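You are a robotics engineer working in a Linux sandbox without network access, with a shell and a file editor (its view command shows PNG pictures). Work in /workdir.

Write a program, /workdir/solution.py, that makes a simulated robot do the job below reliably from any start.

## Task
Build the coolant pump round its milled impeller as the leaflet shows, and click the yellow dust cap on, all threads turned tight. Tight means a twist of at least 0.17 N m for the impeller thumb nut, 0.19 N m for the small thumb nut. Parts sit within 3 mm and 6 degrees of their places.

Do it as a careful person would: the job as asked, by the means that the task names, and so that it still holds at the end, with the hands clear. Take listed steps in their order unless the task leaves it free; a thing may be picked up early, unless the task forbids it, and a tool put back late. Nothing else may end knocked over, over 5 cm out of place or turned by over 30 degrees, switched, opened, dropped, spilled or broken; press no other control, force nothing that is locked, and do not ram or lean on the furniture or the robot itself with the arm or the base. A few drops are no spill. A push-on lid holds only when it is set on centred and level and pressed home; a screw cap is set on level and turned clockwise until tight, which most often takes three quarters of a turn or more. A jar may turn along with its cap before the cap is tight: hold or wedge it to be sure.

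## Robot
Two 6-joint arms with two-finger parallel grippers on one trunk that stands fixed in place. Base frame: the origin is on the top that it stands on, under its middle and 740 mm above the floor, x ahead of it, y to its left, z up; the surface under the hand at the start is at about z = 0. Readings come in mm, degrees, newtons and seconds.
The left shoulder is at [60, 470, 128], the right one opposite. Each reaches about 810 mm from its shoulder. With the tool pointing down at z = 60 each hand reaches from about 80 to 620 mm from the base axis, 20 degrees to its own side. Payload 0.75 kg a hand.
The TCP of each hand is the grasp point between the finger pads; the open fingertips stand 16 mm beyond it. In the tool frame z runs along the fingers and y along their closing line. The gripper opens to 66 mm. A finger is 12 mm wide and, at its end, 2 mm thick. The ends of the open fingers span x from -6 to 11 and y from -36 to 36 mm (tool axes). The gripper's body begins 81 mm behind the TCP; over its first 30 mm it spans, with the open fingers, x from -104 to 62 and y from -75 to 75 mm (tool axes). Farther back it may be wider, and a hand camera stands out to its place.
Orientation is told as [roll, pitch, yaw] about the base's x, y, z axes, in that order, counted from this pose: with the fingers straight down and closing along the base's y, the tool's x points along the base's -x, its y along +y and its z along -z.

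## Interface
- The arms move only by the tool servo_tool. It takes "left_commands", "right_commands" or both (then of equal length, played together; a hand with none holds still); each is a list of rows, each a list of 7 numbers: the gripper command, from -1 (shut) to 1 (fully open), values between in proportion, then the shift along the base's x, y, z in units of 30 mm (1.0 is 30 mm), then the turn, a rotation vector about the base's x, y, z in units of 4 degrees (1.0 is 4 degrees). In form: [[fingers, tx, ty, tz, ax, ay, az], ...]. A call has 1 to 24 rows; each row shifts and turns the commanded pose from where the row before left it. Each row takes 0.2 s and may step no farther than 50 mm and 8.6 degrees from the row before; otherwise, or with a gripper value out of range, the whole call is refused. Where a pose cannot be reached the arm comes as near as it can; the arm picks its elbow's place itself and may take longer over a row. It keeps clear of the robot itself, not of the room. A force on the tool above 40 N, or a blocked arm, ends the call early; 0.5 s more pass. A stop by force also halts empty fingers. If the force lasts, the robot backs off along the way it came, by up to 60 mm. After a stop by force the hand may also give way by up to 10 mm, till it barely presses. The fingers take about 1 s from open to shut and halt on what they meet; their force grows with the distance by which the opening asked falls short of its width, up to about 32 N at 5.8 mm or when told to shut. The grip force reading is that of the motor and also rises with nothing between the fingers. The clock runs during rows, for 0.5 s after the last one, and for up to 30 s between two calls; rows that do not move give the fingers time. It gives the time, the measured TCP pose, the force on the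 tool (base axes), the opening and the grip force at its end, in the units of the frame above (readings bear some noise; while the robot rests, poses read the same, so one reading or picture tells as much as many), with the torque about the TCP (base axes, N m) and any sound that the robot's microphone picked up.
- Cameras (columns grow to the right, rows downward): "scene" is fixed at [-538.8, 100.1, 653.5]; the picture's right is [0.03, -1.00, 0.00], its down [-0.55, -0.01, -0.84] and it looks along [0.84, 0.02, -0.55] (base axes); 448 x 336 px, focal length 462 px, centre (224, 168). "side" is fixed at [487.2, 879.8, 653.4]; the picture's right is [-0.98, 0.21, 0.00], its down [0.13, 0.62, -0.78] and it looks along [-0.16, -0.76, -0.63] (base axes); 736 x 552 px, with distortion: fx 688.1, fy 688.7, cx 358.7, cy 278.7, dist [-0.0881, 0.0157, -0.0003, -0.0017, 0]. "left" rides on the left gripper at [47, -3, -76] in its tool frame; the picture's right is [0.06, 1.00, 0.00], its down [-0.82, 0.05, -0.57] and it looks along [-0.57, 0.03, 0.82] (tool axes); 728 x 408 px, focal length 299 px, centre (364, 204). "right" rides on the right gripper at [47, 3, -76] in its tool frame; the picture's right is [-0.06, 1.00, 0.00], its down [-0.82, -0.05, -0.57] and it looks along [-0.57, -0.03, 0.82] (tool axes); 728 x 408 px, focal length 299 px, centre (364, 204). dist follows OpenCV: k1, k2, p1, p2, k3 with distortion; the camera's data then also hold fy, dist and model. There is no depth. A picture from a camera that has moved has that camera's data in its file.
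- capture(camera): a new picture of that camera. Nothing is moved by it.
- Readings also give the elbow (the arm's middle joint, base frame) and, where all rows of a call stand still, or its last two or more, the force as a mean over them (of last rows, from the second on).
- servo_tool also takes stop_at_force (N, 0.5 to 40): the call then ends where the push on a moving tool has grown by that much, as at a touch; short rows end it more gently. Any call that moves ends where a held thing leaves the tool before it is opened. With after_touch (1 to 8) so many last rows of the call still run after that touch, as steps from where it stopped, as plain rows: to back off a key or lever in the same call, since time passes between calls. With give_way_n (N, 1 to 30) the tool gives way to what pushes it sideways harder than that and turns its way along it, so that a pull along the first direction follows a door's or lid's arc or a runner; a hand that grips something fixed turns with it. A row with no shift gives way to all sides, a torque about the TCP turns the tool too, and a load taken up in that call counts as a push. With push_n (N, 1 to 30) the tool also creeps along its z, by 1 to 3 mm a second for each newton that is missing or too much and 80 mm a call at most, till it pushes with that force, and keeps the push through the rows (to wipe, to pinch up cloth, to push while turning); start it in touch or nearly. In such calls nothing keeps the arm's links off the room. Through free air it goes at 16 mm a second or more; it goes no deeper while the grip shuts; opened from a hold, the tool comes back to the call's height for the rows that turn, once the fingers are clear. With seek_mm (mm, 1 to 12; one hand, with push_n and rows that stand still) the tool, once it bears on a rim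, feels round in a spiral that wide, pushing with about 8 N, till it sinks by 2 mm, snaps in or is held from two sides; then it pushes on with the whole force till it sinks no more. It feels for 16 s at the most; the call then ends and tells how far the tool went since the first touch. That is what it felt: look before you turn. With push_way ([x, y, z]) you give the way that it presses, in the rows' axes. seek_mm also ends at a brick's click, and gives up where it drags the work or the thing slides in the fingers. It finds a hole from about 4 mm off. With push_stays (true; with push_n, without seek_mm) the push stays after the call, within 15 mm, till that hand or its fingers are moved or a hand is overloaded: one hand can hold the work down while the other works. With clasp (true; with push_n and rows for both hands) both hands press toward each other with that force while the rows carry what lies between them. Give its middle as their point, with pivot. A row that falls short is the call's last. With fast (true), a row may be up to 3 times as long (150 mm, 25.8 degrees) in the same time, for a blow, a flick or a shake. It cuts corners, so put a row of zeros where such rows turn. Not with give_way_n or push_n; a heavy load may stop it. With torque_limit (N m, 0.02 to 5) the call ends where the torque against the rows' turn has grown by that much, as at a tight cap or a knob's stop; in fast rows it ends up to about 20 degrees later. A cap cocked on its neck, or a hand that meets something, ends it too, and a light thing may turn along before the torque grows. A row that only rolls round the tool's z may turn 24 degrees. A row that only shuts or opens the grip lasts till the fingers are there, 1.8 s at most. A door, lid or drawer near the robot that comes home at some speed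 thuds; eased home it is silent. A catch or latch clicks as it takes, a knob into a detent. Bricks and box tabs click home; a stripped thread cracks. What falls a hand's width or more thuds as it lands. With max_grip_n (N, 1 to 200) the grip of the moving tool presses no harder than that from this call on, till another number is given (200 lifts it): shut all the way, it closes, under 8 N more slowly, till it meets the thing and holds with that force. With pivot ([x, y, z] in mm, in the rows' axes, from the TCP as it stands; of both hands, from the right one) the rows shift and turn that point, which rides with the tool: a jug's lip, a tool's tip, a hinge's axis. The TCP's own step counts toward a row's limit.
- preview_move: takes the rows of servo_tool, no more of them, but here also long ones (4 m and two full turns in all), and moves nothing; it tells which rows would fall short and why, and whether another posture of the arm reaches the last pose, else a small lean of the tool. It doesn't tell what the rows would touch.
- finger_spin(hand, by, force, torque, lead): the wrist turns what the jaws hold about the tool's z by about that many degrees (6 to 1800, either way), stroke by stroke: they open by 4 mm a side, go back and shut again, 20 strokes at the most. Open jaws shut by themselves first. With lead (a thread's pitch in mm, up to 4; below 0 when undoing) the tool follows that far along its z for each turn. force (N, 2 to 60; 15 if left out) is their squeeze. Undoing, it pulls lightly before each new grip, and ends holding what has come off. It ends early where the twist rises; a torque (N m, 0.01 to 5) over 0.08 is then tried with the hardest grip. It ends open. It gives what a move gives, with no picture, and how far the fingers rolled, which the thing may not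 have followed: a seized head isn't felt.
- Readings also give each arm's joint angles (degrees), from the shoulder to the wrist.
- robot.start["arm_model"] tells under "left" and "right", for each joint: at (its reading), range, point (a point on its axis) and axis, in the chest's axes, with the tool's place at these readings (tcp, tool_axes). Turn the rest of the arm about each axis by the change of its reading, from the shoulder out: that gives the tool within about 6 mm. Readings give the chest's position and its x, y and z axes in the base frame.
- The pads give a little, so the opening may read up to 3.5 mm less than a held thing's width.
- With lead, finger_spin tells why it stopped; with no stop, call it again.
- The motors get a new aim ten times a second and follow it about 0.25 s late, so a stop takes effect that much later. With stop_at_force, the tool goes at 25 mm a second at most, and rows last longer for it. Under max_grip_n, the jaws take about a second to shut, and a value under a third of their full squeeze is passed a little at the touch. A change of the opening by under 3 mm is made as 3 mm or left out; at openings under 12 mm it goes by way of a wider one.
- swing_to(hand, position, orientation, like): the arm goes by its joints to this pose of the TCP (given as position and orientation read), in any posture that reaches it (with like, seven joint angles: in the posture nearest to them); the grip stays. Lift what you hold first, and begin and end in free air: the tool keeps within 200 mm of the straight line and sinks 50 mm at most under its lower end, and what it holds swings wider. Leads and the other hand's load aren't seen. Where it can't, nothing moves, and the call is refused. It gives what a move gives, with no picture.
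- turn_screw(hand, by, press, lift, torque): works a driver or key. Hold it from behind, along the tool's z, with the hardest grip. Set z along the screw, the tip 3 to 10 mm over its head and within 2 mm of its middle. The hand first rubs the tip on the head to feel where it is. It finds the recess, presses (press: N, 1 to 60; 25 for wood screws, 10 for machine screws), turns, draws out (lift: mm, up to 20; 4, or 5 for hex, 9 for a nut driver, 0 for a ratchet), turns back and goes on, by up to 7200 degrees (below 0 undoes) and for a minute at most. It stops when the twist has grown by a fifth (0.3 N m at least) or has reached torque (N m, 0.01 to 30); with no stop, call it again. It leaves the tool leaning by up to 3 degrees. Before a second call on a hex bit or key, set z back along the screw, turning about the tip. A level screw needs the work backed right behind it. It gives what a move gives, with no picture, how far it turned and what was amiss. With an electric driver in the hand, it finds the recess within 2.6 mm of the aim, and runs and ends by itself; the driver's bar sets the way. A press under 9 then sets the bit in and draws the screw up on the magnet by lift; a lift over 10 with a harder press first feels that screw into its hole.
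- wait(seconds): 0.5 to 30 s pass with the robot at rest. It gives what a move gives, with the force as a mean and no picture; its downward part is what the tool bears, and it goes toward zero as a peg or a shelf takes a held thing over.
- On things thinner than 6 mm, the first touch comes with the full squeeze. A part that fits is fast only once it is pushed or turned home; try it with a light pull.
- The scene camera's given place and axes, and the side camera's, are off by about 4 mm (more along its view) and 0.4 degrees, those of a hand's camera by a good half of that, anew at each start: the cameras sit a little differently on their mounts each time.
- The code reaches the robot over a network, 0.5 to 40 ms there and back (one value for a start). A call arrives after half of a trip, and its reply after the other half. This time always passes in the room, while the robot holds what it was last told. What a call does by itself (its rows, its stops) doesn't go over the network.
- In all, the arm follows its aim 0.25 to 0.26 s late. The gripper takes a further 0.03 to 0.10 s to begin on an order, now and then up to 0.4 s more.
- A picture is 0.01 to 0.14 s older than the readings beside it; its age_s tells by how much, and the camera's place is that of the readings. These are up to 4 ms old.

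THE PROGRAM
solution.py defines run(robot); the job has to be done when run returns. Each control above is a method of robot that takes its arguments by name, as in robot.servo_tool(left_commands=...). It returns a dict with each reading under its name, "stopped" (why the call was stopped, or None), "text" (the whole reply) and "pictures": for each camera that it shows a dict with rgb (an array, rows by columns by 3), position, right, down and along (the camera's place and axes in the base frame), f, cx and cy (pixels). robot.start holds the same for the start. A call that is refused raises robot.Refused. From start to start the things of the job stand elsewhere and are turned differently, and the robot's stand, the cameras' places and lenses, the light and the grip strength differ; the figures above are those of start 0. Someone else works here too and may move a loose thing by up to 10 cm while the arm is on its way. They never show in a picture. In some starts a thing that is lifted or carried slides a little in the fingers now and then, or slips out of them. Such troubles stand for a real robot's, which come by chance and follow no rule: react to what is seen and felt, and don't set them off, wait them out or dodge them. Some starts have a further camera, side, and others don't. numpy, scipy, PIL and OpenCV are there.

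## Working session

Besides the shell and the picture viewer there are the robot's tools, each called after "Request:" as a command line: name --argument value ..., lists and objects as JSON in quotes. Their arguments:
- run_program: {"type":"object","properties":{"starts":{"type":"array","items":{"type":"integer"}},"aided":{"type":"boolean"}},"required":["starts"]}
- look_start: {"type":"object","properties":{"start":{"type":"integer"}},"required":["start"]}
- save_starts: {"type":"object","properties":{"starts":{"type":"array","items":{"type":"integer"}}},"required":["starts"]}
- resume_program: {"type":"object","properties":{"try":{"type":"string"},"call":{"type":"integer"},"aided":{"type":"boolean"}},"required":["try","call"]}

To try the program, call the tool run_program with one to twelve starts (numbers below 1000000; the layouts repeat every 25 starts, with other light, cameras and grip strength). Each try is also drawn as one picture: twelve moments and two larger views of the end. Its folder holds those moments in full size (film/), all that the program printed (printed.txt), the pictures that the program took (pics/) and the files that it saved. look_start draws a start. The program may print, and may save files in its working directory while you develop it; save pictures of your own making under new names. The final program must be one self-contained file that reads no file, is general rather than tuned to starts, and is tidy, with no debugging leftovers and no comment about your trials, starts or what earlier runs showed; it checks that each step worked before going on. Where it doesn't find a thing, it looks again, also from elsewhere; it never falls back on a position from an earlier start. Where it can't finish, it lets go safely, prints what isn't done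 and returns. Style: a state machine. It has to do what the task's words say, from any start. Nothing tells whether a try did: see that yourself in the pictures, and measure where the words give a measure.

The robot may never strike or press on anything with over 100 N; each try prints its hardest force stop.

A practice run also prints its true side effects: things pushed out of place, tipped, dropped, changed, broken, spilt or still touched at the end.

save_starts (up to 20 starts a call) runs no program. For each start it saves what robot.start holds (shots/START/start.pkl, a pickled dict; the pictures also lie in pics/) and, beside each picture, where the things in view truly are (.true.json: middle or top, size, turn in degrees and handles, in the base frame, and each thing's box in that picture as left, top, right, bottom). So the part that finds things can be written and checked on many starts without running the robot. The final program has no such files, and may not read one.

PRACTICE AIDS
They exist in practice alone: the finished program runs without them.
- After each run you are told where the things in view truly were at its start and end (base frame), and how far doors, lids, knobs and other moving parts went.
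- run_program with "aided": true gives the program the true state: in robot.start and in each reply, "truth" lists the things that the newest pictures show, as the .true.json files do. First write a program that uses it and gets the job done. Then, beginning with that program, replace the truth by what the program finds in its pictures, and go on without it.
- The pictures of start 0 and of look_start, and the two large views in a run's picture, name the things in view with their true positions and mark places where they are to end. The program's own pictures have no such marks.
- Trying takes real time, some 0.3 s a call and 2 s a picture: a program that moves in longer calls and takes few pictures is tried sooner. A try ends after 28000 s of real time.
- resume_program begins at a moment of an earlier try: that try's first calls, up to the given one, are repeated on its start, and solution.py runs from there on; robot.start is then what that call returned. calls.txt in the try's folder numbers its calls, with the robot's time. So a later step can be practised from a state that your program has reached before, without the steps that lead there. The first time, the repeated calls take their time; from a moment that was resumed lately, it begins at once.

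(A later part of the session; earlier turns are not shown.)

```bash
cd /workdir; cat src/i_job.py
```

```text
# ----------------------------------------------------------------------- job

class GiveUp(Exception):
    """The job cannot be finished."""


class Job:
    """The state machine. Each state is a method that returns the next one."""

    TIGHT = 0.27        # N m

    def __init__(self, robot):
        self.robot, self.calibration = robot, Calibration()
        self.arms = [Arm(robot, hand, self.calibration) for hand in MOUNTS]
        self.room = Room(self.arms)
        self.planner, self.pedestal = Planner(self.arms, self.room), self.room.pedestal
        self.steps, self.tries, self.parked = list(STEPS), Counter(), []
        self.views = {}                     # each hand's picture with open fingers
        self.arm = self.thing = self.grasp = self.seat = self.last_place = None
        self.direct = False                 # whether the grasp serves for the seat

    @property
    def step(self):
        return self.steps[0]

    def run(self, state=None):
        state = state or self.set_up
        try:
            while state:
                note_state(self, state)  #dbg
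                try:
                    state = state()
                except (Trouble, self.robot.Refused) as trouble:
                    print(f"Trouble: {trouble}")
                    self.attempt("getting over trouble", 6)
                    state = self.recover
        except GiveUp as reason:
            print(f"Giving up: {reason}")
            self.stand_down()
        print("Not done: " + ", ".join(step.kind.name for step in self.steps) if self.steps else "The pump is built.")

    def attempt(self, what, limit):
        self.tries[what] += 1
        if self.tries[what] > limit:
            raise GiveUp(f"{what} has failed {limit} times")

    # Moving and looking

    def travel(self, arm, goal):
        """Goes to a pose or to angles, after parking the other arm."""
        for other in self.arms:
            if other is not arm:
                self.park(other)
        self.parked = [other for other in self.parked if other is not arm]
        self.drive(arm, arm.angles_for(goal) if goal.ndim == 2 else goal)

    def drive(self, arm, angles):
        for _ in range(3):
            arm.anchor()
            if arm.follow(self.room.route(arm, angles)):
                return
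            arm.rise(arm.pose[2, 3] + 30)
        raise Trouble(f"the {arm.hand} arm does not get through")

    def park(self, arm):
        if arm not in self.parked:
            arm.opening = arm.opening if arm.load else arm.OPEN
            self.drive(arm, self.planner.parking(arm))
            self.parked.append(arm)

    def fixed_views(self):
        """New pictures of the fixed cameras, with both arms out of the way."""
        for arm in self.arms:
            self.park(arm)
        return [Picture(self.robot.capture(camera=name)["pictures"][name])
                for name in ("scene", "side") if name in self.robot.start["pictures"]]

    def look_round(self, hints):
        """A hand's picture of a piece of the table that has not been searched yet, if there is one."""
        arm, angles = self.planner.lookout(self.views, hints)
        if arm:
            self.travel(arm, angles)
            return arm.look()

    def see_pedestal(self, arm, picture, reach=0, least=0.33):
        """Improves the calibration by a picture of the pedestal. Tells whether it was seen where it is thought to be."""
        shape, T = self.pedestal.kind.shape, inverse(picture.camera) @ self.calibration.pedestal()
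        screens = [(arm.load.kind.shape, inverse(arm.mount) @ arm.held)] if arm.load else []
        if reach:
            fit = picture.search(shape, T, (30, 30, 10, 5, 5, 8), reach, range(-6, 7, 3), screens)
        else:
            fit = picture.fit(shape, T, (5, 5, 5, 2, 2, 2), screens=screens)
        seen = fit.share > least and self.calibration.learn(arm, fit, 60)
        note(f"  pedestal {seen} share {fit.share:.2f} n {fit.count:.0f}", step_between(T, fit.T), level=0 if not seen else 1 if reach else 2)  #dbg
        self.pedestal.T = self.calibration.pedestal()
        return seen

    def see_load(self, arm, picture, slid=2.0, tipped=3.0):
        """Finds how the load sits in the fingers, where it may have slid and tipped by about that much."""
        kind, back = arm.load.kind, inverse(arm.mount)
        spread = np.r_[np.sqrt(arm.held[:3, :3].T ** 2 @ np.square([slid, 0.6, slid])), tipped, tipped, 3 if kind.period else 0.1]
        fit = picture.fit(kind.shape, back @ arm.held, spread, (3 + 1.5 * tipped, 5, 3, 1.5, 1.5))
        note(f"  load share {fit.share:.2f}", step_between(back @ arm.held, fit.T), "w", arm.width, level=1)  #dbg
        arm.held = arm.mount @ fit.T
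        return fit.share

    def sink(self, arm, T, point, least=1.0):
        """Creeps till a point of the tool is as at pose T, going down by least at any rate."""
        way = arm.miss(T, point)
        way[2] = min(way[2], -least)
        if not arm.creep(way):
            raise Trouble("the hand was stopped on its way down")

    def over_seat(self, height):
        """The tool's pose with the load that high above its seat."""
        return self.calibration.pedestal() @ pose(UP * height) @ self.seat @ inverse(self.arm.held)

    def off_seat(self):
        """How far the load's foot lies from its seat."""
        return -self.arm.miss(self.over_seat(0), self.arm.held[:3, 3])

    def let_go(self, opening):
        arm = self.arm
        arm.ease()
        arm.load = None
        arm.grip(opening)
        arm.rise(max(arm.pose[2, 3] + 40, 150 * (norm(arm.pose[:2, 3] - self.pedestal.T[:2, 3]) < 100)))

    # States

    def set_up(self):
        pictures = {name: Picture(data) for name, data in self.robot.start["pictures"].items()}
        for arm in self.arms:
            picture = pictures.pop(arm.hand, None)
            if picture is None or arm.width < arm.OPEN - 5:
                arm.grip(arm.OPEN)
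                picture = arm.look()
            arm.find_mount(picture)
            self.views[arm.hand] = arm.mounted(picture)
        board, score = find_leaflet(list(pictures.values()))
        note("leaflet", board[:2, 3], bearing(board[:3, 0]), score)  #dbg
        self.room.add_leaflet(board)
        return self.find_pedestal

    def find_pedestal(self):
        self.attempt("finding the pedestal", 5)
        self.pedestal.T, self.room.searched[:] = None, False
        pictures = self.fixed_views()
        while all(pictures):
            found = [thing for picture in pictures for thing in sightings(picture, [self.pedestal.kind], self.room.fixtures)]
            if found:
                self.pedestal.T = max(found, key=lambda thing: thing.likeness).T
                self.calibration.pedestal_anew(self.pedestal.T)
                for picture in pictures:
                    self.room.observe(picture)
                return self.calibrate
            self.room.observe(pictures[0])
            pictures = [self.look_round([(np.array([250, 0]), 250, 1)])]
        return self.find_pedestal

    def calibrate(self):
        """Each arm looks at the pedestal from three sides; once it knows its errors, one side will do."""
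        for arm in [arm for arm in self.arms if not arm.calibrated] or [self.arm]:
            good, wanted = 0, 1 if arm.calibrated else 3
            for angles in self.planner.pedestal_views(arm):
                self.travel(arm, angles)
                picture = arm.look()
                good += self.see_pedestal(arm, picture, 15 if good else 60, least=0.4)
                if good == wanted:
                    break
            else:
                return self.find_pedestal
            arm.calibrated = True
            self.room.observe(arm.mounted(picture))
            note("offsets", arm.hand, self.calibration.errors(arm)[0], self.calibration.state[36:])  #dbg
        return self.align if self.arm and self.arm.load else self.next_step

    def next_step(self):
        self.tries.clear()
        self.last_place = None
        return self.find if self.steps else self.finish

    def find(self):
        """Chooses the likeliest of the parts that the step may need."""
        things = [thing for thing in self.room.things if thing.kind is self.step.kind]
        if not things:
            return self.search
        near = self.arm.pose[:2, 3] if self.arm and self.last_place is not None else np.zeros(2)
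        self.thing = max(things, key=lambda thing: thing.worth - norm(thing.T[:2, 3] - near) / 500)
        return self.approach

    def search(self):
        """Looks over the table, first with the fixed cameras, till the step's part is seen."""
        self.attempt(f"finding the {self.step.kind.name}", 6)
        room, kind = self.room, self.step.kind
        room.searched[:] = False
        hints = [(self.pedestal.T[:3, 3], 330, 1)] + [(self.last_place, 120, 4)] * (self.last_place is not None)
        hints += [(thing.T[:3, 3], 40, 20) for thing in room.things if thing.kind.colours == kind.colours and thing.scale < 0.7]
        pictures = self.fixed_views()
        while all(pictures):
            for picture in pictures:
                room.observe(picture)
            if any(thing.kind is kind for thing in room.things):
                return self.find
            pictures = [self.look_round(hints)]
        return self.search

    def approach(self):
        """Hovers by the part till a picture confirms it and the best grasp lies straight ahead."""
        kind, hover = self.step.kind, None
        self.attempt(f"getting to the {kind.name}", 16)
        self.last_place = self.thing.T[:3, 3]
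        for _ in range(4):
            cost, plan = self.planner.plan(self.thing, self.step, self.arm if hover is not None else None)
            if plan is None:
                break
            arm, self.grasp, self.direct = plan
            note(f" plan {arm.hand} lean {np.degrees(np.arcsin(self.grasp[2, 0])):.0f} direct {self.direct} cost {cost:.0f}", arm.angles_for(self.thing.T @ self.grasp), self.thing.T[:3, 3], level=1 if hover is not None else 0)  #dbg
            T = self.thing.T @ self.grasp
            if hover is not None and arm is self.arm and norm(step_between(hover, T)) < 20:
                if arm.reaches([T @ pose(-30 * UP), T]):
                    return self.pick
                self.planner.banned.append((arm, T))
                continue
            self.arm, hover, arm.opening = arm, T, arm.OPEN
            self.travel(arm, self.planner.hover(arm, self.thing, T))
            seen = [thing for thing in self.room.observe(arm.look()) if thing.kind is kind and thing.likeness > 0.42]
            if not seen:
                break
            if self.thing not in seen and self.thing in self.room.things and kind is not NUT:
                self.room.forget(self.thing)
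            self.thing = min(seen, key=lambda thing: norm(thing.T[:3, 3] - self.thing.T[:3, 3]))
        else:
            return self.approach
        self.room.forget(self.thing)
        return self.find

    def pick(self):
        arm, thing, kind = self.arm, self.thing, self.step.kind
        self.attempt(f"gripping the {kind.name}", 8)
        tip, deep = tip_for(kind), kind.height - kind.grip_z

        def short_of_grasp(distance):
            return thing.T @ self.grasp @ pose(-distance * UP)

        arm.opening = opening_for(kind)
        arm.glide(short_of_grasp(deep + 32))
        arm.glide(short_of_grasp(deep + 22))
        self.sink(arm, short_of_grasp(deep + 10), tip)
        picture = arm.look()
        start = inverse(picture.camera) @ thing.T
        spread = (2, 2, 0.5, 2, 2, 0.1) if kind is PIN else (5, 5, 1.5, 0.4, 0.4, 5 if kind.period else 0.1)
        screens = [(other.kind.shape, inverse(picture.camera) @ other.T) for other in self.room.things if other.kind is HOLDER]
        fit = picture.search(kind.shape, start, spread, 6, screens=screens)
        note(f"  spot share {fit.share:.2f}", step_between(start, fit.T), level=1)  #dbg
        if fit.share < 0.4:
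            return self.approach
        thing.T = picture.camera @ fit.T if kind is PIN else level(picture.camera @ fit.T)
        for distance in (deep + 3, deep / 2 + 1, 2.5, 0.3):
            self.sink(arm, short_of_grasp(distance), tip, 0.3)
        miss = step_between(short_of_grasp(0), arm.pose)
        note("  at grasp", miss, level=1)  #dbg
        if norm(arm.miss(short_of_grasp(0), tip)) > 3.5:
            arm.glide(short_of_grasp(deep + 30))
            return self.approach
        arm.grip(0, kind.squeeze)
        if abs(arm.width - kind.width + 1) > 4:
            note("  wrong width", arm.width)  #dbg
            arm.grip(opening_for(kind))
            arm.glide(short_of_grasp(deep + 30))
            return self.approach
        self.room.forget(thing)
        arm.load, arm.held = thing, inverse(arm.pose) @ thing.T
        arm.held[1, 3] -= carry(arm.held @ self.grasp, tip)[1]
        self.see_load(arm, arm.look())
        arm.rise(arm.pose[2, 3] + 50, 8)
        self.see_load(arm, arm.look(), 2, 5)
        return self.align if self.direct else self.set_down

    def set_down(self):
        """Puts the load on a free piece of the table, to take it anew from there."""
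        arm = self.arm
        self.attempt(f"moving the {self.step.kind.name}", 5)
        thing, place = arm.load, self.planner.resting_place(arm, self.step)
        if place is None:
            raise GiveUp("there is no free place on the table")
        self.travel(arm, pose(UP * 50) @ place @ inverse(arm.held))
        self.see_load(arm, arm.look(), 2, 5)
        arm.glide(pose(UP * 22) @ place @ inverse(arm.held))
        for _ in range(12):
            before = (arm.pose @ arm.held)[2, 3]
            down = 6 if before > 10 else 2.5
            arm.creep(-down * UP)
            if before - (arm.pose @ arm.held)[2, 3] < 0.35 * down and before < 6:
                break
        T = level(arm.pose @ arm.held)
        note("  set down at", T[:3, 3], arm.push)  #dbg
        thing.T = pose(T[:3, 3] * [1, 1, 0], T[:3, :3] if thing.kind.period else None)
        self.let_go(opening_for(thing.kind) - 4)
        self.room.things.append(thing)
        self.thing = thing
        return self.approach

    def align(self):
        """Brings the load just over what guides it, watching the pedestal on the way down."""
        arm, step = self.arm, self.step
        self.attempt(f"lining up the {step.kind.name}", 10)
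        costs = self.planner.seat_costs(arm, step, inverse(arm.held)[None])[0]
        if costs.min() > NEVER / 2 or step.pitch and abs(arm.held[2, 2]) < np.cos(np.radians(4)):
            return self.set_down
        self.seat = step.seats[costs.argmin()]
        self.travel(arm, self.over_seat(max(step.entry + 40, STUD_TOP + 20 - self.seat[2, 3])))
        picture = arm.look()
        self.see_load(arm, picture, 1.5, 3)
        self.calibration.pedestal_nudged()
        if not self.see_pedestal(arm, picture, 15):
            self.calibration.pedestal_anew(self.pedestal.T)
            if not self.see_pedestal(arm, picture, 80, least=0.4):
                return self.find_pedestal
        arm.glide(self.over_seat(step.entry + 28))
        arm.glide(self.over_seat(step.entry + 20))
        for height in (14, 9, 5, 2):
            self.sink(arm, self.over_seat(step.entry + height), arm.held[:3, 3])
            if height < 10:
                picture = arm.look()
                if height == 5:
                    self.see_load(arm, picture, 0.5, 1)
                if not self.see_pedestal(arm, picture):
                    return self.back_off
            note("  off", height, (self.off_seat() - UP * (step.entry + height)) @ rot_z(arm.angles[0]), rotvec((arm.pose @ inverse(self.over_seat(0)))[:3, :3]), level=1 if height == 2 else 2)  #dbg
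        return self.insert if norm(self.off_seat()[:2]) < 1.15 + 0.1 * self.tries[f"lining up the {step.kind.name}"] else self.back_off

    def back_off(self):
        self.arm.rise(self.over_seat(self.step.entry + 38)[2, 3], 6)
        return self.align

    def insert(self):
        """Lowers the load till it goes no farther."""
        arm, step, stuck = self.arm, self.step, 0
        while stuck < 2 - (step.pitch > 0) and self.off_seat()[2] > -5:
            way = -self.off_seat()
            height = -way[2]
            down = 3 if height > step.entry - 4 or height < 6 else min(6, height - 3)
            arm.creep(np.r_[way[:2] * (height > step.entry), -down])
            stuck = stuck + 1 if height - self.off_seat()[2] < 0.35 * down else 0
            note("  lower", down, self.off_seat() @ rot_z(arm.angles[0]), arm.reply[arm.hand + "_ft_force"], level=1 if stuck else 2)  #dbg
        height = self.off_seat()[2]
        if step.pitch:
            return self.screw if height < step.entry - 1.5 else self.back_off
        if step.kind is CAP:
            return self.press
        return self.release if height < 2.5 else self.back_off

    def screw(self):
        """Turns a nut down, stroke by stroke, till it is tight."""
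        arm, step, kind = self.arm, self.step, self.step.kind
        arm.load, height = None, self.off_seat()[2]
        for _ in range(18):
            start = arm.angles[5]
            free = arm.twist(150 - start, torque_limit=0.12)
            height = max(height - (arm.angles[5] - start) / 360 * step.pitch, 0)
            note(f"  stroke h {height:.1f} tip", carry(inverse(self.pedestal.T @ self.seat) @ arm.pose, tip_for(kind)), f"j6 {arm.angles[5]:.0f} w {arm.width} Tq {arm.torque:.2f}", arm.reply[arm.hand + "_ft_force"], arm.slack, level=1)  #dbg
            if (not free or arm.torque > 0.12) and self.tighten():
                return self.release
            arm.ease()
            arm.grip(kind.width + 9)
            arm.twist(-150 - arm.angles[5])
            goal = carry(self.pedestal.T @ self.seat, UP * (height + kind.grip_z))
            way = goal - carry(arm.pose, tip_for(kind))
            if norm(way[:2]) > 1.5 or abs(way[2]) > 2.5:
                note("  recentre", way, level=1)  #dbg
                arm.glide(shifted(arm.pose, way))
            arm.grip(0)
        raise GiveUp(f"the {kind.name} does not get tight")

    def tighten(self):
        """Turns on in small steps while the twist grows. Tells whether it has reached its mark."""
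        arm, last = self.arm, 0.0
        for count in range(16):
            if arm.angles[5] > 165:
                break
            arm.twist(2.5)
            twist, last = (arm.torque + last) / 2, arm.torque
            note(f"  tighten j6 {arm.angles[5]:.1f} Tq {arm.torque:.3f}", level=1)  #dbg
            if twist > self.TIGHT or count == 15 and twist > 0.21:
                return True
            if count > 3 and twist < 0.07:
                break
        return False

    def press(self):
        """Lets the cap go and pushes it home with the shut fingertips."""
        arm, kind = self.arm, self.step.kind
        note("  cap rests", self.off_seat())  #dbg
        top = carry(arm.pose @ arm.held, UP * kind.height)
        self.let_go(let_go_at(kind))
        note_truth(self)  #dbg
        arm.grip(0, 200)
        arm.glide(shifted(arm.pose, top + 10 * UP - carry(arm.pose, TIP)))
        arm.creep(top + 2 * UP - carry(arm.pose, TIP))
        for _ in range(12):
            whole = arm.creep(-3 * UP)
            note("  press", carry(arm.pose, TIP) - top, arm.reply[arm.hand + "_ft_force"], arm.slack, sounds(arm.reply))  #dbg
            if arm.push > 32 or not whole:
                break
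        return self.release

    def release(self):
        self.let_go(let_go_at(self.step.kind))
        return self.check

    def check(self):
        arm, kind = self.arm, self.step.kind
        picture = arm.look()
        self.calibration.pedestal_nudged()
        self.see_pedestal(arm, picture, 10)
        back = inverse(picture.camera)
        start = back @ self.pedestal.T @ self.seat
        fit = picture.fit(kind.shape, start, (1, 1, 4, 2, 2, 3 if kind.period else 0.1), (6, 3, 1.5, 1.5),
                          [(self.pedestal.kind.shape, back @ self.pedestal.T)])
        note(f" CHECK {kind.name} share {fit.share:.2f} n {fit.count:.0f}", step_between(start, fit.T))  #dbg
        note_truth(self)  #dbg
        self.pedestal.kind.shape = self.pedestal.kind.shape.joined(kind.shape, bearing(self.seat[:3, 0]), self.seat[2, 3], self.seat[:2, 3], 0.5)
        self.steps.pop(0)
        return self.next_step

    def recover(self):
        """Gets the hand into free air after trouble, and starts the step over."""
        for arm in self.arms:
            if arm.load and arm.width < 0.4 * arm.load.kind.width:
                self.last_place, arm.load = arm.pose[:3, 3], None
            if arm not in self.parked:
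                if not arm.load:
                    arm.grip(max(arm.opening, arm.width + 8))
                arm.rise(max(arm.pose[2, 3] + 20, 150))
        if self.pedestal.T is None or not all(arm.calibrated for arm in self.arms):
            return self.find_pedestal
        return self.align if self.arm and self.arm.load else self.find

    def finish(self):
        for arm in self.arms:
            self.park(arm)

    def stand_down(self):
        """Puts down what is held and clears the hands, as far as that can be done."""
        self.tries.clear()
        for action in [self.set_down] * bool(self.arm and self.arm.load) + [self.recover, self.finish]:
            with contextlib.suppress(Trouble, GiveUp, self.robot.Refused):
                action()


def run(robot):
    Job(robot).run()
```

```bash
cd /workdir; cat src/e_arm.py
```

```text
# ---------------------------------------------------------------------- arms

def spin(axis, angles):
    """Turns about the y (1) or z (2) axis, for an array of angles."""
    i, j = (axis + 1) % 3, (axis + 2) % 3
    a = np.radians(angles)
    R = np.zeros(a.shape + (3, 3))
    R[..., axis, axis] = 1
    R[..., i, i] = R[..., j, j] = np.cos(a)
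    R[..., j, i] = np.sin(a)
    R[..., i, j] = -np.sin(a)
    return R


class Linkage:
    """An arm's ideal geometry. Its angles are waist, shoulder, elbow, roll, pitch and twist."""

    def __init__(self, model, chest):
        points = np.array(model["point"], float)
        self.shoulder = points[1] + chest
        upper = points[3] - points[1]
        self.upper = rot([0, -model["at"][1], 0]) @ [np.hypot(*upper[:2]) * np.sign(model["at"][1] + 11.2), 0, upper[2]]
        self.fore, self.hand = norm(points[5] - points[3]), norm(model["tcp"] - points[5])

    def joints(self, angles):
        """The elbow, the wrist and the tool's pose, for one set of angles or many."""
        a = np.moveaxis(np.asarray(angles, float), -1, 0)
        waist = spin(2, a[0])
        forearm = waist @ spin(1, a[1] + a[2])
        elbow = self.shoulder + waist @ spin(1, a[1]) @ self.upper
        wrist = elbow + self.fore * forearm[..., 2]
        T = np.zeros(a[0].shape + (4, 4))
        T[..., :3, :3] = forearm @ spin(2, a[3]) @ spin(1, a[4]) @ spin(2, a[5])
        T[..., :3, 3], T[..., 3, 3] = wrist + self.hand * T[..., :3, 2], 1
        return elbow, wrist, T

    def forward(self, angles):
        return self.joints(angles)[2]

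    def solve(self, T):
        """The angles for one pose or many; out of reach, the arm is stretched toward it."""
        x, y, z = np.moveaxis(T[..., :3, 3] - self.hand * T[..., :3, 2] - self.shoulder, -1, 0)
        span, upper, crook = np.sqrt(x * x + y * y + z * z), norm(self.upper), bearing(self.upper[::-2])
        bend = np.arccos(np.clip((span ** 2 - upper ** 2 - self.fore ** 2) / (2 * upper * self.fore), -1, 1))
        lean = np.arctan2(np.hypot(x, y), z) - np.arctan2(self.fore * np.sin(bend), upper + self.fore * np.cos(bend))
        waist, shoulder, elbow = np.degrees(np.arctan2(y, x)), np.degrees(lean) - crook, np.degrees(bend) + crook
        R = np.swapaxes(spin(2, waist) @ spin(1, shoulder + elbow), -1, -2) @ T[..., :3, :3]
        wrist = np.degrees([np.arctan2(R[..., 1, 2], R[..., 0, 2]), np.arccos(np.clip(R[..., 2, 2], -1, 1)),
                            np.arctan2(R[..., 2, 1], -R[..., 2, 0])])
        return np.stack([waist, shoulder, elbow, *wrist], -1)


class Calibration:
    """A Kalman filter that learns, from pictures of the pedestal, where it stands and how the arms err.

    For each arm: six offsets of the joints, six of its foot, and six for the coarseness of the present
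    readings. Then the pedestal's x, y and turn.
    """

    COARSE = 0.045
    SPREAD = [1.0, 0.5, 0.5, 2.0, 2.0, 4.0] + [1.2, 1.2, 1.0, 0.2, 0.2, 0.2] + [COARSE] * 6
    DRIFT = [0.01] * 6 + [0.03] * 3 + [0.005] * 3 + [0] * 6

    def __init__(self):
        self.state = np.zeros(39)
        self.doubt = np.diag(np.r_[self.SPREAD, self.SPREAD, 50, 50, 20] ** 2)

    def errors(self, arm, state=None):
        part = (self.state if state is None else state)[18 * arm.number:]
        foot = pose(arm.linkage.shoulder)
        return part[:6] + part[12:18], nudge(foot, part[6:12]) @ inverse(foot)

    def pedestal(self, state=None):
        x, y, turn = (self.state if state is None else state)[36:]
        return pose([x, y, 0], rot_z(turn))

    def forget(self, numbers, values, spreads):
        self.state[numbers] = values
        self.doubt[numbers, :] = self.doubt[:, numbers] = 0
        self.doubt[numbers, numbers] = np.square(spreads)

    def pedestal_anew(self, T):
        self.forget([36, 37, 38], [T[0, 3], T[1, 3], bearing(T[:3, 0])], [50, 50, 20])

    def pedestal_nudged(self):
        self.doubt[36:, 36:] += np.diag([0.8, 0.8, 0.4]) ** 2

    def joints_moved(self, arm, moved):
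        self.forget(18 * arm.number + 12 + np.flatnonzero(moved), 0, self.COARSE)

    def learn(self, arm, fit, gate):
        """Takes in a fit of the pedestal, unless it is too unlikely. Tells whether it did."""
        def miss(state):
            offsets, foot = self.errors(arm, state)
            camera = foot @ arm.linkage.forward(arm.angles + offsets) @ arm.mount
            return step_between(fit.T, inverse(camera) @ self.pedestal(state))

        noise = 2 * np.linalg.inv(fit.information) + np.diag([0.12, 0.12, 0.2, 0.06, 0.06, 0.04]) ** 2
        doubt = self.doubt + np.diag(np.r_[self.DRIFT, self.DRIFT, 0.05, 0.05, 0.03] ** 2)
        state, J = self.state, np.zeros((6, 39))
        for _ in range(3):
            now = miss(state)
            for i in np.r_[18 * arm.number + np.arange(18), 36:39]:
                J[:, i] = (miss(state + 0.01 * (np.arange(39) == i)) - now) / 0.01
            news, weight = J @ (state - self.state) - now, np.linalg.inv(J @ doubt @ J.T + noise)
            gain = doubt @ J.T @ weight
            state = self.state + gain @ news
        if news @ weight @ news > gate:
            return False
        self.state, self.doubt = state, doubt - gain @ J @ doubt
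        self.doubt = (self.doubt + self.doubt.T) / 2
        return True


class Trouble(Exception):
    """A move did not go as it should."""


class Dropped(Trouble):
    """The load has left the fingers."""


class Arm:
    """One arm. Poses are true ones, as far as the calibration knows; angles are those of the motors.

    A soft joint with friction rests off its aim: by its droop, and by its play times slack, which is
    1 or -1 after it has moved, less after its aim has turned back, and more while it presses on something.
    """

    FINE = np.array([0.04, 0.08, 0.05, 0.04, 0.04, 0.12])
    LOWEST = np.array([-172, -100, 30, -170, 10, -168])
    HIGHEST = np.array([172, 68, 168, 170, 122, 168])
    OPEN = 66.0

    def __init__(self, robot, hand, calibration):
        self.robot, self.hand, self.calibration = robot, hand, calibration
        self.number = list(MOUNTS).index(hand)
        self.linkage = Linkage(robot.start["arm_model"][hand], np.array(robot.start["chest position"], float))
        self.angles, self.trim = np.zeros(6), np.zeros(6)       # trim is what the model of the droop misses
        self.opening, self.mount, self.calibrated = self.OPEN, MOUNTS[hand], False
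        self.load, self.held = None, None       # the thing in the fingers, and its pose in the tool frame
        self.take_readings(robot.start)
        self.aim, self.adrift = self.angles + self.droop(self.angles), True

    def take_readings(self, reply):
        axes = Rotation.from_euler("xyz", reply[self.hand + "_orientation"], degrees=True).as_matrix() @ DOWN
        before, self.angles = self.angles, self.linkage.solve(pose(reply[self.hand + "_position"], axes))
        self.calibration.joints_moved(self, np.abs(self.angles - before) > self.FINE)
        self.width, self.reply = reply[self.hand + "_width"], reply

    def pose_at(self, angles):
        offsets, foot = self.calibration.errors(self)
        return foot @ self.linkage.forward(angles + offsets)

    def angles_for(self, T):
        offsets, foot = self.calibration.errors(self)
        return self.linkage.solve(inverse(foot) @ T) - offsets

    def allows(self, angles):
        return ((angles > self.LOWEST) & (angles < self.HIGHEST)).all(-1)

    @property
    def pose(self):
        return self.pose_at(self.angles)

    def miss(self, T, point):
        """The way from a point of the tool to where it is at pose T."""
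        return carry(T, point) - carry(self.pose, point)

    @property
    def torque(self):
        """The twist with which the hand's load resists a clockwise turn."""
        return -float(np.dot(self.reply[self.hand + "_wrist_torque"], self.linkage.forward(self.angles)[:3, 2]))

    @property
    def push(self):
        """The force with which the hand presses down."""
        return self.reply[self.hand + "_ft_force"][2]

    def droop(self, angles):
        elbow, wrist, T = self.linkage.joints(angles)
        elbow, wrist, tool = (norm((point - self.linkage.shoulder)[:2]) for point in (elbow, wrist, T[:3, 3]))
        elbow *= np.sign(angles[1] + bearing(self.linkage.upper[::-2]))
        weight = self.load.kind.weight if self.load else 0
        return np.array([0, -0.0026 * wrist - weight * tool / 2300,
                         -0.00155 * (wrist - elbow) - weight * (tool - elbow) / 4000, 0, 0.05, 0])

    def play(self, angles):
        radius = norm((self.linkage.joints(angles)[1] - self.linkage.shoulder)[:2])
        return np.array([0.12, 0.25 + 0.0018 * radius, 0.5, 0.11, 0.26, 0.16])

    def aim_for(self, angles, slack):
        return angles + self.droop(angles) + self.trim + slack * self.play(angles)

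    @property
    def slack(self):
        return (self.aim - self.aim_for(self.angles, 0)) / self.play(self.angles)

    def balls(self, angles, width, load=True):
        """The middles and radii of balls that fill the arm, the hand and its load, for a list of angles."""
        offsets, foot = self.calibration.errors(self)
        elbow, wrist, T = self.linkage.joints(np.asarray(angles) + offsets)
        hand = hand_balls(width)
        if load and self.load:
            part = self.load.kind.balls()
            hand = np.vstack([hand, np.c_[carry(self.held, part[:, :3]), part[:, 3]]])
        along = np.linspace(0, 1, 6)[:, None]
        middles = np.concatenate([hand[:, :3] @ np.swapaxes(T[:, :3, :3], 1, 2) + T[:, None, :3, 3],
                                  elbow[:, None] * (1 - along) + wrist[:, None] * along], 1)
        return carry(foot, middles), np.r_[hand[:, 3], np.full(6, 38.0)]

    def look(self):
        return self.mounted(Picture(self.robot.capture(camera=self.hand)["pictures"][self.hand]))

    def mounted(self, picture):
        """Gives a picture of this hand's camera its place, and masks the fingers."""
        picture.camera, picture.doubt = self.pose @ self.mount, (2, 0.4, 0.4) if self.calibrated else (15, 4, 4)
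        covered = np.zeros_like(picture.free)
        for outline in finger_outlines(self.width):
            cv2.fillPoly(covered, [np.round(picture.project(carry(inverse(self.mount), outline))).astype(np.int32)], 1)
        picture.free = 1 - cv2.dilate(covered, np.ones((7, 7), np.uint8))
        return picture

    def find_mount(self, picture):
        """Finds from the fingers' outlines how the camera sits on the hand."""
        fit = picture.fit(fingers_shape(self.width), inverse(MOUNTS[self.hand]), (2, 2, 2, 0.25, 0.25, 0.25),
                          reaches=(20, 10, 5, 2.5, 1.5))
        if fit.share > 0.7:
            self.mount = inverse(fit.T)
        return fit.share > 0.7

    def anchor(self):
        """Makes the robot's aim known again after a call that ended early. The hand has to be in free air."""
        if self.adrift:
            aim = self.aim_for(self.angles, 0)
            T = self.linkage.forward(aim)
            orientation = Rotation.from_matrix(T[:3, :3] @ DOWN).as_euler("xyz", degrees=True)
            try:
                reply = self.robot.swing_to(hand=self.hand, position=T[:3, 3].tolist(), orientation=orientation.tolist(),
                                            like=list(self.reply[self.hand + "_joint angles"]))
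            except self.robot.Refused:
                return
            self.take_readings(reply)
            self.aim, self.adrift = aim, bool(reply["stopped"])

    def rows(self, aims):
        poses = self.linkage.forward(np.array(aims))
        return [[self.opening / 33 - 1, *((B[:3, 3] - A[:3, 3]) / 30).tolist(),
                 *(rotvec(B[:3, :3] @ A[:3, :3].T) / 4).tolist()] for A, B in zip(poses, poses[1:])]

    def reaches(self, poses):
        """Asks the robot whether it can go through these poses."""
        rows = self.rows([self.aim, *(self.angles_for(T) for T in poses)])
        return "fall short" not in self.robot.preview_move(**{self.hand + "_commands": rows})["text"]

    def send(self, aims, told=np.zeros(6), way=np.zeros(6), **options):
        """Takes the aim through a list of angles, so that the joints move as told, at last in the given way.

        Tells whether the call ran to its end.
        """
        start = self.angles
        reply = self.robot.servo_tool(**{self.hand + "_commands": self.rows([self.aim, *aims])}, **options)
        self.take_readings(reply)
        self.calibration.joints_moved(self, np.abs(told) > self.FINE)
        if reply["stopped"] or "short by" in reply["text"]:
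            note("  stopped:", reply["stopped"] or reply["text"][reply["text"].index("short by") - 150:][:250], level=2 if options else 0)  #dbg
            self.aim, self.adrift = self.angles, True
            self.check_load()
            return False
        self.aim = aims[-1]
        free = (np.abs(told) > 0.1) & (np.abs(self.angles - start - told) < 0.4 * np.abs(told))
        limit = 0.1 + 0.4 * self.play(self.angles)
        self.trim = np.clip(self.trim + free * (self.aim - self.aim_for(self.angles, way)), -limit, limit)
        self.check_load()
        return True

    def check_load(self):
        if self.load and (self.width < 0.4 * self.load.kind.width or "held thing left" in (self.reply["stopped"] or "")):
            raise Dropped(f"the {self.load.kind.name} has slipped out of the fingers")

    def bridge(self, start, end, shift=46, turn=8):
        """Angles from start to end that lie a row apart at most."""
        step = step_between(*self.linkage.forward(np.array([start, end])))
        return list(np.linspace(start, end, int(max(norm(step[:3]) / shift, norm(step[3:]) / turn)) + 2)[1:])

    def follow(self, path):
        """Takes the joints through a list of angles, making up for the play wherever one turns back."""
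        path = list(path)
        while path:
            start, slack, reached, aims = self.angles, np.clip(self.slack, -1, 1), self.angles, []
            while path and len(aims) < 20:
                step = path.pop(0) - reached
                moving = np.abs(step) > self.FINE
                slack, reached = np.where(moving, np.sign(step), slack), reached + step * moving
                aims += self.bridge(aims[-1] if aims else self.aim, self.aim_for(reached, slack))
            if not self.send(aims[:24], reached - start, slack):
                return False
        return True

    def sweep(self, stations):
        """A smooth list of angles through the stations, a row apart."""
        stations = np.array([self.angles, *stations])
        fine = np.vstack([np.linspace(a, b, 12, endpoint=False) for a, b in zip(stations, stations[1:])] + [stations[-1]])
        poses = self.linkage.forward(fine)
        shifts = norm(np.diff(poses[:, :3, 3], axis=0), axis=1)
        turns = norm(rotvec(poses[1:, :3, :3] @ np.swapaxes(poses[:-1, :3, :3], 1, 2)), axis=1)
        rows = np.r_[0, np.cumsum(np.maximum(shifts / 40, turns / 7) + 1e-9)]
        marks = np.linspace(0, 1, int(rows[-1]) + 3)
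        marks = rows[-1] * np.interp(marks, (0, marks[1], marks[-2], 1), (0, marks[1] / 2, (marks[-2] + 1) / 2, 1))
        return np.array([np.interp(marks[1:], rows, column) for column in fine.T]).T

    def glide(self, T, pace=12.0):
        """Goes to a pose along a straight line, by pace mm a row."""
        start = self.pose
        step = step_between(start, T)
        count = int(max(norm(step[:3]) / pace, norm(step[3:]) / 6)) + 1
        return self.follow([self.angles_for(nudge(start, step * (k + 1) / count)) for k in range(count)])

    def rise(self, height, pace=10.0):
        """Goes straight up till the tool is that high."""
        goal = shifted(self.pose, [0, 0, height - self.pose[2, 3]])
        for _ in range(3):
            if self.pose[2, 3] < height - 5:
                self.glide(goal, pace)

    def creep(self, step, pace=3.0):
        """Shifts the tool without turning it. Only the waist's play is made up for, so that this
        is exact as long as the tool goes on sinking."""
        goal = self.angles_for(shifted(self.pose, step))
        now, then = self.linkage.forward(np.array([self.angles, goal]))[:, :3, 3]
        step, told, slack = then - now, goal - self.angles, self.slack[0]
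        if abs(told[0]) > self.FINE[0] and np.sign(told[0]) * slack < 1:
            step += np.cross(UP, now - self.linkage.shoulder) * np.radians((np.sign(told[0]) - slack) * self.play(goal)[0])
        start, count = self.linkage.forward(self.aim), min(int(norm(step) / pace) + 1, 24)
        return self.send([self.linkage.solve(shifted(start, step * (k + 1) / count)) for k in range(count)],
                         told, np.sign(told))

    def ease(self):
        """Takes back so much of the aim that the tool no longer presses."""
        self.send(self.bridge(self.aim, self.aim_for(self.angles, np.clip(self.slack, -0.9, 0.9)), shift=4))

    def twist(self, by, **options):
        """Turns the last joint alone; clockwise from above is positive."""
        turn = np.array([0, 0, 0, 0, 0, by])
        return self.send(np.linspace(self.aim, self.aim + turn, int(abs(by) / 23) + 2)[1:], turn, np.sign(turn), **options)

    def grip(self, opening, force=200):
        self.opening = float(np.clip(opening, 0, self.OPEN))
        self.send([self.aim], max_grip_n=force)
```

```bash
cd /workdir; cat src/a_geom.py src/b_shape.py src/c_parts.py
```

```text
"""Builds the coolant pump with two soft arms, guided by the hand cameras.

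Lengths are in mm, angles in degrees, poses are 4 x 4 matrices.
"""
import contextlib
import copy
import itertools
from collections import Counter

import cv2
import numpy as np
from scipy.spatial.transform import Rotation

# ------------------------------------------------------------------ geometry

DOWN = np.diag([-1.0, 1.0, -1.0])      # tool axes at roll = pitch = yaw = 0
UP = np.array([0.0, 0.0, 1.0])
norm = np.linalg.norm


def rot(vector):
    return cv2.Rodrigues(np.radians(np.asarray(vector, float)))[0]


def rot_z(angle):
    return rot([0, 0, angle])


def rotvec(matrix):
    return Rotation.from_matrix(matrix).as_rotvec(degrees=True)


def pose(position=(0, 0, 0), axes=None):
    result = np.eye(4)
    result[:3, 3] = position
    if axes is not None:
        result[:3, :3] = axes
    return result


def inverse(T):
    return pose(-T[:3, :3].T @ T[:3, 3], T[:3, :3].T)


def carry(T, points):
    return np.asarray(points, float) @ T[:3, :3].T + T[:3, 3]


def nudge(T, step):
    """T moved by a shift and a turn that are given in its own axes."""
    return T @ pose(step[:3], rot(step[3:6]))


def step_between(A, B):
    D = inverse(A) @ B
    return np.r_[D[:3, 3], rotvec(D[:3, :3])]


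def shifted(T, shift):
    return pose(T[:3, 3] + np.asarray(shift, float), T[:3, :3])


def polar(radius, angle, z=0.0):
    a = np.radians(angle)
    return np.array([radius * np.cos(a), radius * np.sin(a), z])


def bearing(vector):
    return float(np.degrees(np.arctan2(vector[1], vector[0])))


def wrap(angle, period=360.0):
    return (angle + period / 2) % period - period / 2


def tilt_of(T):
    return float(np.degrees(np.arccos(np.clip(T[2, 2], -1, 1))))


def righting(axis):
    """The least turn that makes an axis point straight up."""
    normal = np.cross(axis, UP)
    return rot(normal / max(norm(normal), 1e-9) * np.degrees(np.arctan2(norm(normal), axis[2])))


def level(T):
    return pose(T[:3, 3], righting(T[:3, 2]) @ T[:3, :3])


# -------------------------------------------------------------------- shapes

class Shape:
    """The edges that a part shows, and the solids that hide them. z is up, z = 0 its foot."""

    def __init__(self):
        self.points = np.zeros((0, 3))
        self.tangents = np.zeros((0, 3))
        self.weights = np.zeros(0)
        self.walls = np.zeros((0, 6))       # x, y, z, radius, side, weight of a round wall's outline
        self.cylinders = []                 # x, y, outer radius, bore radius, foot, top
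        self.boxes = []                     # x, y, turn, half length, half width, foot, top

    def _edge(self, points, tangents, weight):
        self.points = np.vstack([self.points, points])
        self.tangents = np.vstack([self.tangents, tangents])
        self.weights = np.r_[self.weights, np.full(len(points), weight)]

    def line(self, a, b, count, weight=1.0):
        a, b = np.array(a, float), np.array(b, float)
        along = (np.arange(count)[:, None] + 0.5) / count
        self._edge(a + (b - a) * along, np.tile((b - a) / norm(b - a), (count, 1)), weight)

    def outline(self, corners, count, weight=1.0):
        for a, b in zip(corners, corners[1:] + corners[:1]):
            self.line(a, b, count, weight)

    def circle(self, centre, radius, z, count, weight=1.0, arc=(0, 360)):
        a = np.radians(arc[0] + (arc[1] - arc[0]) * (np.arange(count) + 0.5) / count)
        ring = np.c_[np.cos(a), np.sin(a), 0 * a]
        self._edge([centre[0], centre[1], z] + radius * ring, np.cross(UP, ring), weight)

    def wall(self, centre, radius, foot, top, count, weight=1.0, bore=0.0):
        heights = foot + (top - foot) * (np.arange(count) + 0.5) / max(count, 1)
        rows = [[centre[0], centre[1], z, radius, side, weight] for z in heights for side in (-1, 1)]
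        self.walls = np.vstack([self.walls, *rows])
        self.cylinders.append((centre[0], centre[1], radius, bore, foot, top))

    def box(self, centre, turn, half_length, half_width, foot, top):
        self.boxes.append((centre[0], centre[1], turn, half_length, half_width, foot, top))

    def joined(self, other, turn=0.0, lift=0.0, at=(0, 0), weight=1.0):
        """This shape with another one standing on it."""
        T = pose([at[0], at[1], lift], rot_z(turn))
        both = Shape()
        both.points = np.vstack([self.points, carry(T, other.points)])
        both.tangents = np.vstack([self.tangents, other.tangents @ T[:3, :3].T])
        both.weights = np.r_[self.weights, other.weights * weight]
        walls = np.c_[carry(T, other.walls[:, :3]), other.walls[:, 3:] * [1, 1, weight]]
        both.walls = np.vstack([self.walls, walls])
        both.cylinders = self.cylinders + [(*carry(T, [x, y, 0])[:2], r, bore, z0 + lift, z1 + lift)
                                           for x, y, r, bore, z0, z1 in other.cylinders]
        both.boxes = self.boxes + [(*carry(T, [x, y, 0])[:2], a + turn, hx, hy, z0 + lift, z1 + lift)
                                   for x, y, a, hx, hy, z0, z1 in other.boxes]
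        return both

    def edges(self, eye):
        """Points, tangents and weights of all edges, with the outlines as seen from eye."""
        centre, radius, side = self.walls[:, :3], self.walls[:, 3], self.walls[:, 4]
        offset = eye[:2] - centre[:, :2]
        distance = np.maximum(norm(offset, axis=1), 1e-6)
        a = np.arctan2(offset[:, 1], offset[:, 0]) + side * np.arccos(np.minimum(radius / distance, 1))
        rim = centre + radius[:, None] * np.c_[np.cos(a), np.sin(a), 0 * a]
        return (np.vstack([self.points, rim]), np.vstack([self.tangents, np.tile(UP, (len(rim), 1))]),
                np.r_[self.weights, self.walls[:, 5] * (distance > 1.5 * radius)])

    def hides(self, points, eye, margin=-0.25):
        """Which points lie behind a solid, grown by margin, as seen from eye."""
        ray = eye - points
        ray[np.abs(ray) < 1e-9] = 1e-9
        hidden = np.zeros(len(points), bool)

        def span(start, slope, low, high):
            a, b = (low - margin - start) / slope, (high + margin - start) / slope
            return np.maximum(np.minimum(a, b), 0), np.minimum(np.maximum(a, b), 1)

        flat = ray[:, :2]
        for x, y, radius, bore, foot, top in self.cylinders:
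            t0, t1 = span(points[:, 2], ray[:, 2], foot, top)
            start = points[:, :2] - (x, y)
            nearest = np.clip(-(start * flat).sum(1) / (flat * flat).sum(1), t0, t1)
            r0, r1, least = (norm(start + flat * t[:, None], axis=1) for t in (t0, t1, nearest))
            hidden |= (t1 > t0) & (least < radius + margin) & (np.maximum(r0, r1) > bore - margin)
        for x, y, turn, half_length, half_width, foot, top in self.boxes:
            axes = rot_z(turn)
            start, slope = (points - (x, y, 0)) @ axes, ray @ axes + 1e-12
            spans = [span(start[:, i], slope[:, i], low, high) for i, (low, high) in
                     enumerate([(-half_length, half_length), (-half_width, half_width), (foot, top)])]
            hidden |= np.min([s[1] for s in spans], 0) > np.max([s[0] for s in spans], 0)
        return hidden

    def gap(self, points):
        """How far each point lies from the nearest solid."""
        x, y, z = np.moveaxis(points, -1, 0)
        least = np.full(x.shape, 1e4)

        def outside(*beyond):
            return np.sqrt(sum(np.maximum(d, 0) ** 2 for d in beyond)) + np.minimum(np.max(beyond, 0), 0)

        for cx, cy, radius, bore, foot, top in self.cylinders:
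            r = np.hypot(x - cx, y - cy)
            across = np.maximum(r - radius, bore - r) if bore else r - radius
            least = np.minimum(least, outside(across, np.maximum(foot - z, z - top)))
        for cx, cy, turn, half_length, half_width, foot, top in self.boxes:
            c, s, _ = polar(1, turn)
            u, v = c * (x - cx) + s * (y - cy), c * (y - cy) - s * (x - cx)
            least = np.minimum(least, outside(abs(u) - half_length, abs(v) - half_width, np.maximum(foot - z, z - top)))
        return least


# --------------------------------------------------------------------- parts

MOUNTS = {"left": pose([47, -3, -76], rot([-28.08, -26.44, 83.63])),      # the hand cameras in the tool frame
          "right": pose([47, 3, -76], rot([-26.86, -28.51, 90.21]))}
TIP = np.array([3.7, 0.0, 15.5])        # the middle between the fingertips in the tool frame


def finger_points(points, width, side):
    return (np.array(points, float) + [0, width / 2, 0]) * [1, side, 1]


def fingers_shape(width):
    shape = Shape()
    for side in (-1, 1):
        shape.line(*finger_points([(8.5, 2.2, 16), (17.86, 21.7, -30)], width, side), 14)
        shape.line(*finger_points([(8.5, -0.04, 15.6), (-1, -0.14, 15.45)], width, side), 8)
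        shape.line(*finger_points([(-1.2, -0.09, 15), (-21.38, 5.57, -40)], width, side), 14)
    return shape


def finger_outlines(width):
    blade = [(8.5, 2.2, 16), (8.6, 0, 15.6), (-1.2, -0.1, 15.4), (-32.4, 8.7, -70), (-32.4, 90, -70), (21.9, 30.2, -50)]
    knee = [(25.5, 14, -40), (25.5, 90, -40), (-32.4, 200, -70), (-32.4, 14, -70)]
    return [finger_points(points, width, side) for points in (blade, knee) for side in (-1, 1)]


def hand_balls(width):
    """Balls (x, y, z, radius) that fill the hand."""
    balls = [(x, y, -95, 20) for x in (-14, 14) for y in (-57, -28, 0, 28, 57)]
    balls += [(-78, 0, -110, 31), (-45, 0, -115, 22), (48, 0, -86, 17), (0, 0, -135, 35), (0, 0, -175, 35)]
    for z in (14.5, 11, 6, 0, -8, -17, -27, -38, -50, -64):
        back, front, inner, outer = (np.interp(-z, (-15.5, 30, 48), run) for run in
                                     ((-1.2, -17.7, -25), (8.6, 17.9, 25), (0, 4.7, 6.5), (2.2, 21.7, 27)))
        radius = (outer - inner) / 2
        balls += [(x, side * (width / 2 + inner + radius), z, radius) for side in (-1, 1)
                  for x in np.linspace(back + 0.7 * radius, front - 0.7 * radius, 3)]
    return np.array(balls, float)


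AXIS = (0, 0)
STUDS, STUD_CIRCLE, STUD_TOP = (90, 210, 330), 53.0, 101.0
HOLES, HOLE_CIRCLE = (150, 270), 52.0
PLATE, SHAFT_TOP = 39.0, 98.7
POCKETS, POCKET_FLOOR = (-25.0, 25.0), 4.0      # where the pins stand in their holder


def rectangle(x, y, z):
    return [(x, y, z), (-x, y, z), (-x, -y, z), (x, -y, z)]


def pedestal_shape():
    shape = Shape()
    shape.outline(rectangle(62, 64, PLATE), 14)
    shape.outline(rectangle(62, 64, 25), 6, 0.3)
    shape.outline(rectangle(79.5, 66.8, 6), 6, 0.3)
    shape.box(AXIS, 0, 62, 64, 25, PLATE)
    shape.box(AXIS, 0, 79.5, 66.8, 0, 6)
    for angle in HOLES:
        shape.circle(polar(HOLE_CIRCLE, angle), 4.2, PLATE, 10)
    for angle in STUDS:
        shape.wall(polar(STUD_CIRCLE, angle), 2.76, PLATE, STUD_TOP - 1, 8)
        shape.circle(polar(STUD_CIRCLE, angle), 2.0, STUD_TOP - 0.2, 6, 0.7)
    shape.wall(AXIS, 5.9, PLATE, 57, 3)
    shape.circle(AXIS, 5.9, PLATE, 10, 0.5)
    shape.circle(AXIS, 5.9, 57, 10, 0.5)
    shape.wall(AXIS, 5.55, 57, 78, 3, 0.3)
    shape.wall(AXIS, 3.93, 78, SHAFT_TOP - 1, 3)
    shape.circle(AXIS, 3.0, SHAFT_TOP, 8)
    return shape


def ring_shape(radius, bore, foot, top, rim=None):
    shape = Shape()
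    shape.circle(AXIS, rim or radius, top - 0.4, 28)
    shape.circle(AXIS, bore, top, 16)
    shape.circle(AXIS, radius, foot + 0.4, 28, 0.5)
    shape.wall(AXIS, radius, foot, top - 0.4, 2, bore=bore)
    return shape


def pin_shape():
    shape = Shape()
    shape.wall(AXIS, 3.95, 1, 39, 10)
    shape.circle(AXIS, 2.85, 40, 10)
    shape.circle(AXIS, 3.95, 1, 12, 0.7)
    return shape


def holder_shape():
    shape = Shape()
    shape.outline(rectangle(45, 18, 20), 10)
    shape.outline(rectangle(45, 18, 0), 6, 0.4)
    shape.box(AXIS, 0, 45, 18, 0, 20)
    for x in POCKETS:
        shape.circle((x, 0), 4.8, 20, 10, 0.3)
    return shape


def impeller_shape():
    shape = Shape()
    shape.circle(AXIS, 28, 2, 36, 0.7)
    shape.circle(AXIS, 10.5, 31, 24)
    shape.outline([polar(5.95, angle, 31) for angle in range(0, 360, 60)], 4)
    shape.wall(AXIS, 28, 0, 2, 0)
    shape.wall(AXIS, 22, 2, 11, 0)
    shape.wall(AXIS, 10.5, 22, 31, 2, 0.5, bore=5)
    shape.wall(AXIS, 10.5, 11, 22, 0)
    return shape


def impeller_nut_shape():
    shape = Shape()
    shape.circle(AXIS, 10.9, 0, 24)
    for radius, foot, top, count in ((10.9, 0, 11.6, 3), (8, 11.6, 17.2, 0), (3, 17.2, 20.4, 0)):
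        shape.wall(AXIS, radius, foot, top, count)
        shape.circle(AXIS, radius, top, int(2 * radius) + 4, 0.6)
    return shape


def eared_shape(ears, bore, top):
    """A disc with rounded ears, each given by its angle, reach, half width and hole."""
    shape, radius = Shape(), 38.0
    for (angle, reach, half, hole), (later, _, later_half, _) in zip(ears, ears[1:] + ears[:1]):
        arc = (angle + np.degrees(np.arcsin(half / radius)),
               angle + (later - angle) % 360 - np.degrees(np.arcsin(later_half / radius)))
        for z, count, weight in ((top, 8, 1.0), (0, 6, 0.4)):
            shape.circle(polar(reach, angle), half, z, count, weight, (angle - 90, angle + 90))
            shape.circle(AXIS, radius, z, 2 + int((arc[1] - arc[0]) / 12), weight, arc)
            for side in (polar(half, angle + 90), polar(half, angle - 90)):
                shape.line(polar(37, angle, z) + side, polar(reach, angle, z) + side, count // 2, weight)
        shape.circle(polar(reach, angle), hole, top, 8)
        shape.wall(polar(reach, angle), half, 0, top, int(top // 12), 0.5, bore=hole)
        shape.box(polar((reach - hole + 35) / 2, angle), angle, (reach - hole - 35) / 2, half, 0, top)
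    shape.wall(AXIS, radius, 0, top, int(top // 12), 0.5, bore=bore)
    return shape


def casing_shape():
    ears = [(angle, STUD_CIRCLE, 9.5, 3.5) for angle in STUDS] + [(angle, HOLE_CIRCLE, 9.0, 4.55) for angle in HOLES]
    shape = eared_shape(sorted(ears), 30, 40)
    shape.circle(AXIS, 30, 40, 30)
    shape.circle(AXIS, 30, 0, 20, 0.4)
    shape.box(polar(60, 30), 30, 22, 7, 13, 27)
    return shape


def cover_shape():
    shape = eared_shape([(angle, STUD_CIRCLE, 9.5, 3.5) for angle in STUDS], 12.75, 8)
    shape.wall(AXIS, 17.5, 8, 37.5, 4, 0.5, bore=12.75)
    shape.circle(AXIS, 17.5, 8, 16, 0.3)
    shape.circle(AXIS, 16.9, 38, 20, 0.5)
    shape.circle(AXIS, 12.75, 38, 20)
    return shape


def cap_shape():
    shape = Shape()
    shape.circle(AXIS, 20.4, 12, 36)
    shape.circle(AXIS, 20.4, 0, 36, 0.6)
    shape.wall(AXIS, 20.4, 0, 12, 2)
    return shape


def leaflet_shape():
    """The leaflet's board; it stands on its lower edge and faces -y."""
    shape = Shape()
    shape.outline([(210, 0, 0), (-210, 0, 0), (-210, 0, 306), (210, 0, 306)], 16)
    return shape


TABLE, WHITE, BLACK, YELLOW, GREEN, BLUE = range(6)


class Kind:
    """A kind of part: its looks, its size and where the fingertips take it."""

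    def __init__(self, name, shape, colours, radius, height, period=0, width=0, grip_z=0, squeeze=200, weight=0.2):
        self.name, self.shape, self.colours, self.radius, self.height = name, shape, colours, radius, height
        self.period = period        # the turn after which it looks the same; 0 for a round part
        self.width, self.grip_z, self.squeeze, self.weight = width, grip_z, squeeze, weight

    def balls(self):
        size = min(self.radius, self.height / 2)
        return np.array([(*polar(self.radius - size, angle, z), size) for angle in range(0, 360, 60)
                         for z in {size, self.height - size}])


SEAL = Kind("shaft seal", ring_shape(13.9, 6.1, 0, 9), [BLACK], 14, 9, width=28, grip_z=2.5, squeeze=12)
SPACER = Kind("bronze spacer", ring_shape(10.2, 6.0, 0, 9), [YELLOW, WHITE], 10.5, 9, width=21, grip_z=2.5)
PIN = Kind("dowel pin", pin_shape(), [WHITE], 4, 40, width=8, grip_z=26)
IMPELLER = Kind("impeller", impeller_shape(), [WHITE], 28, 31, 60, width=21, grip_z=23, weight=0.5)
IMPELLER_NUT = Kind("impeller thumb nut", impeller_nut_shape(), [BLACK], 11, 21, width=22, grip_z=3.5)
CASING = Kind("casing", casing_shape(), [BLUE], 64, 40, 360, width=8, grip_z=29, weight=3.5)
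COVER = Kind("inlet cover", cover_shape(), [WHITE], 62.5, 38, 120, width=35, grip_z=22, weight=2.5)
NUT = Kind("small thumb nut", ring_shape(12.2, 3.15, 5.2, 16, 11.9), [YELLOW, WHITE], 12.5, 16, width=25, grip_z=7.5)
CAP = Kind("dust cap", cap_shape(), [YELLOW], 20.5, 13, width=41, grip_z=4, squeeze=12)
HOLDER = Kind("dowel holder", holder_shape(), [WHITE], 48, 20, 180)
LOOSE = (SEAL, SPACER, IMPELLER, IMPELLER_NUT, CASING, COVER, NUT, CAP, HOLDER)
```

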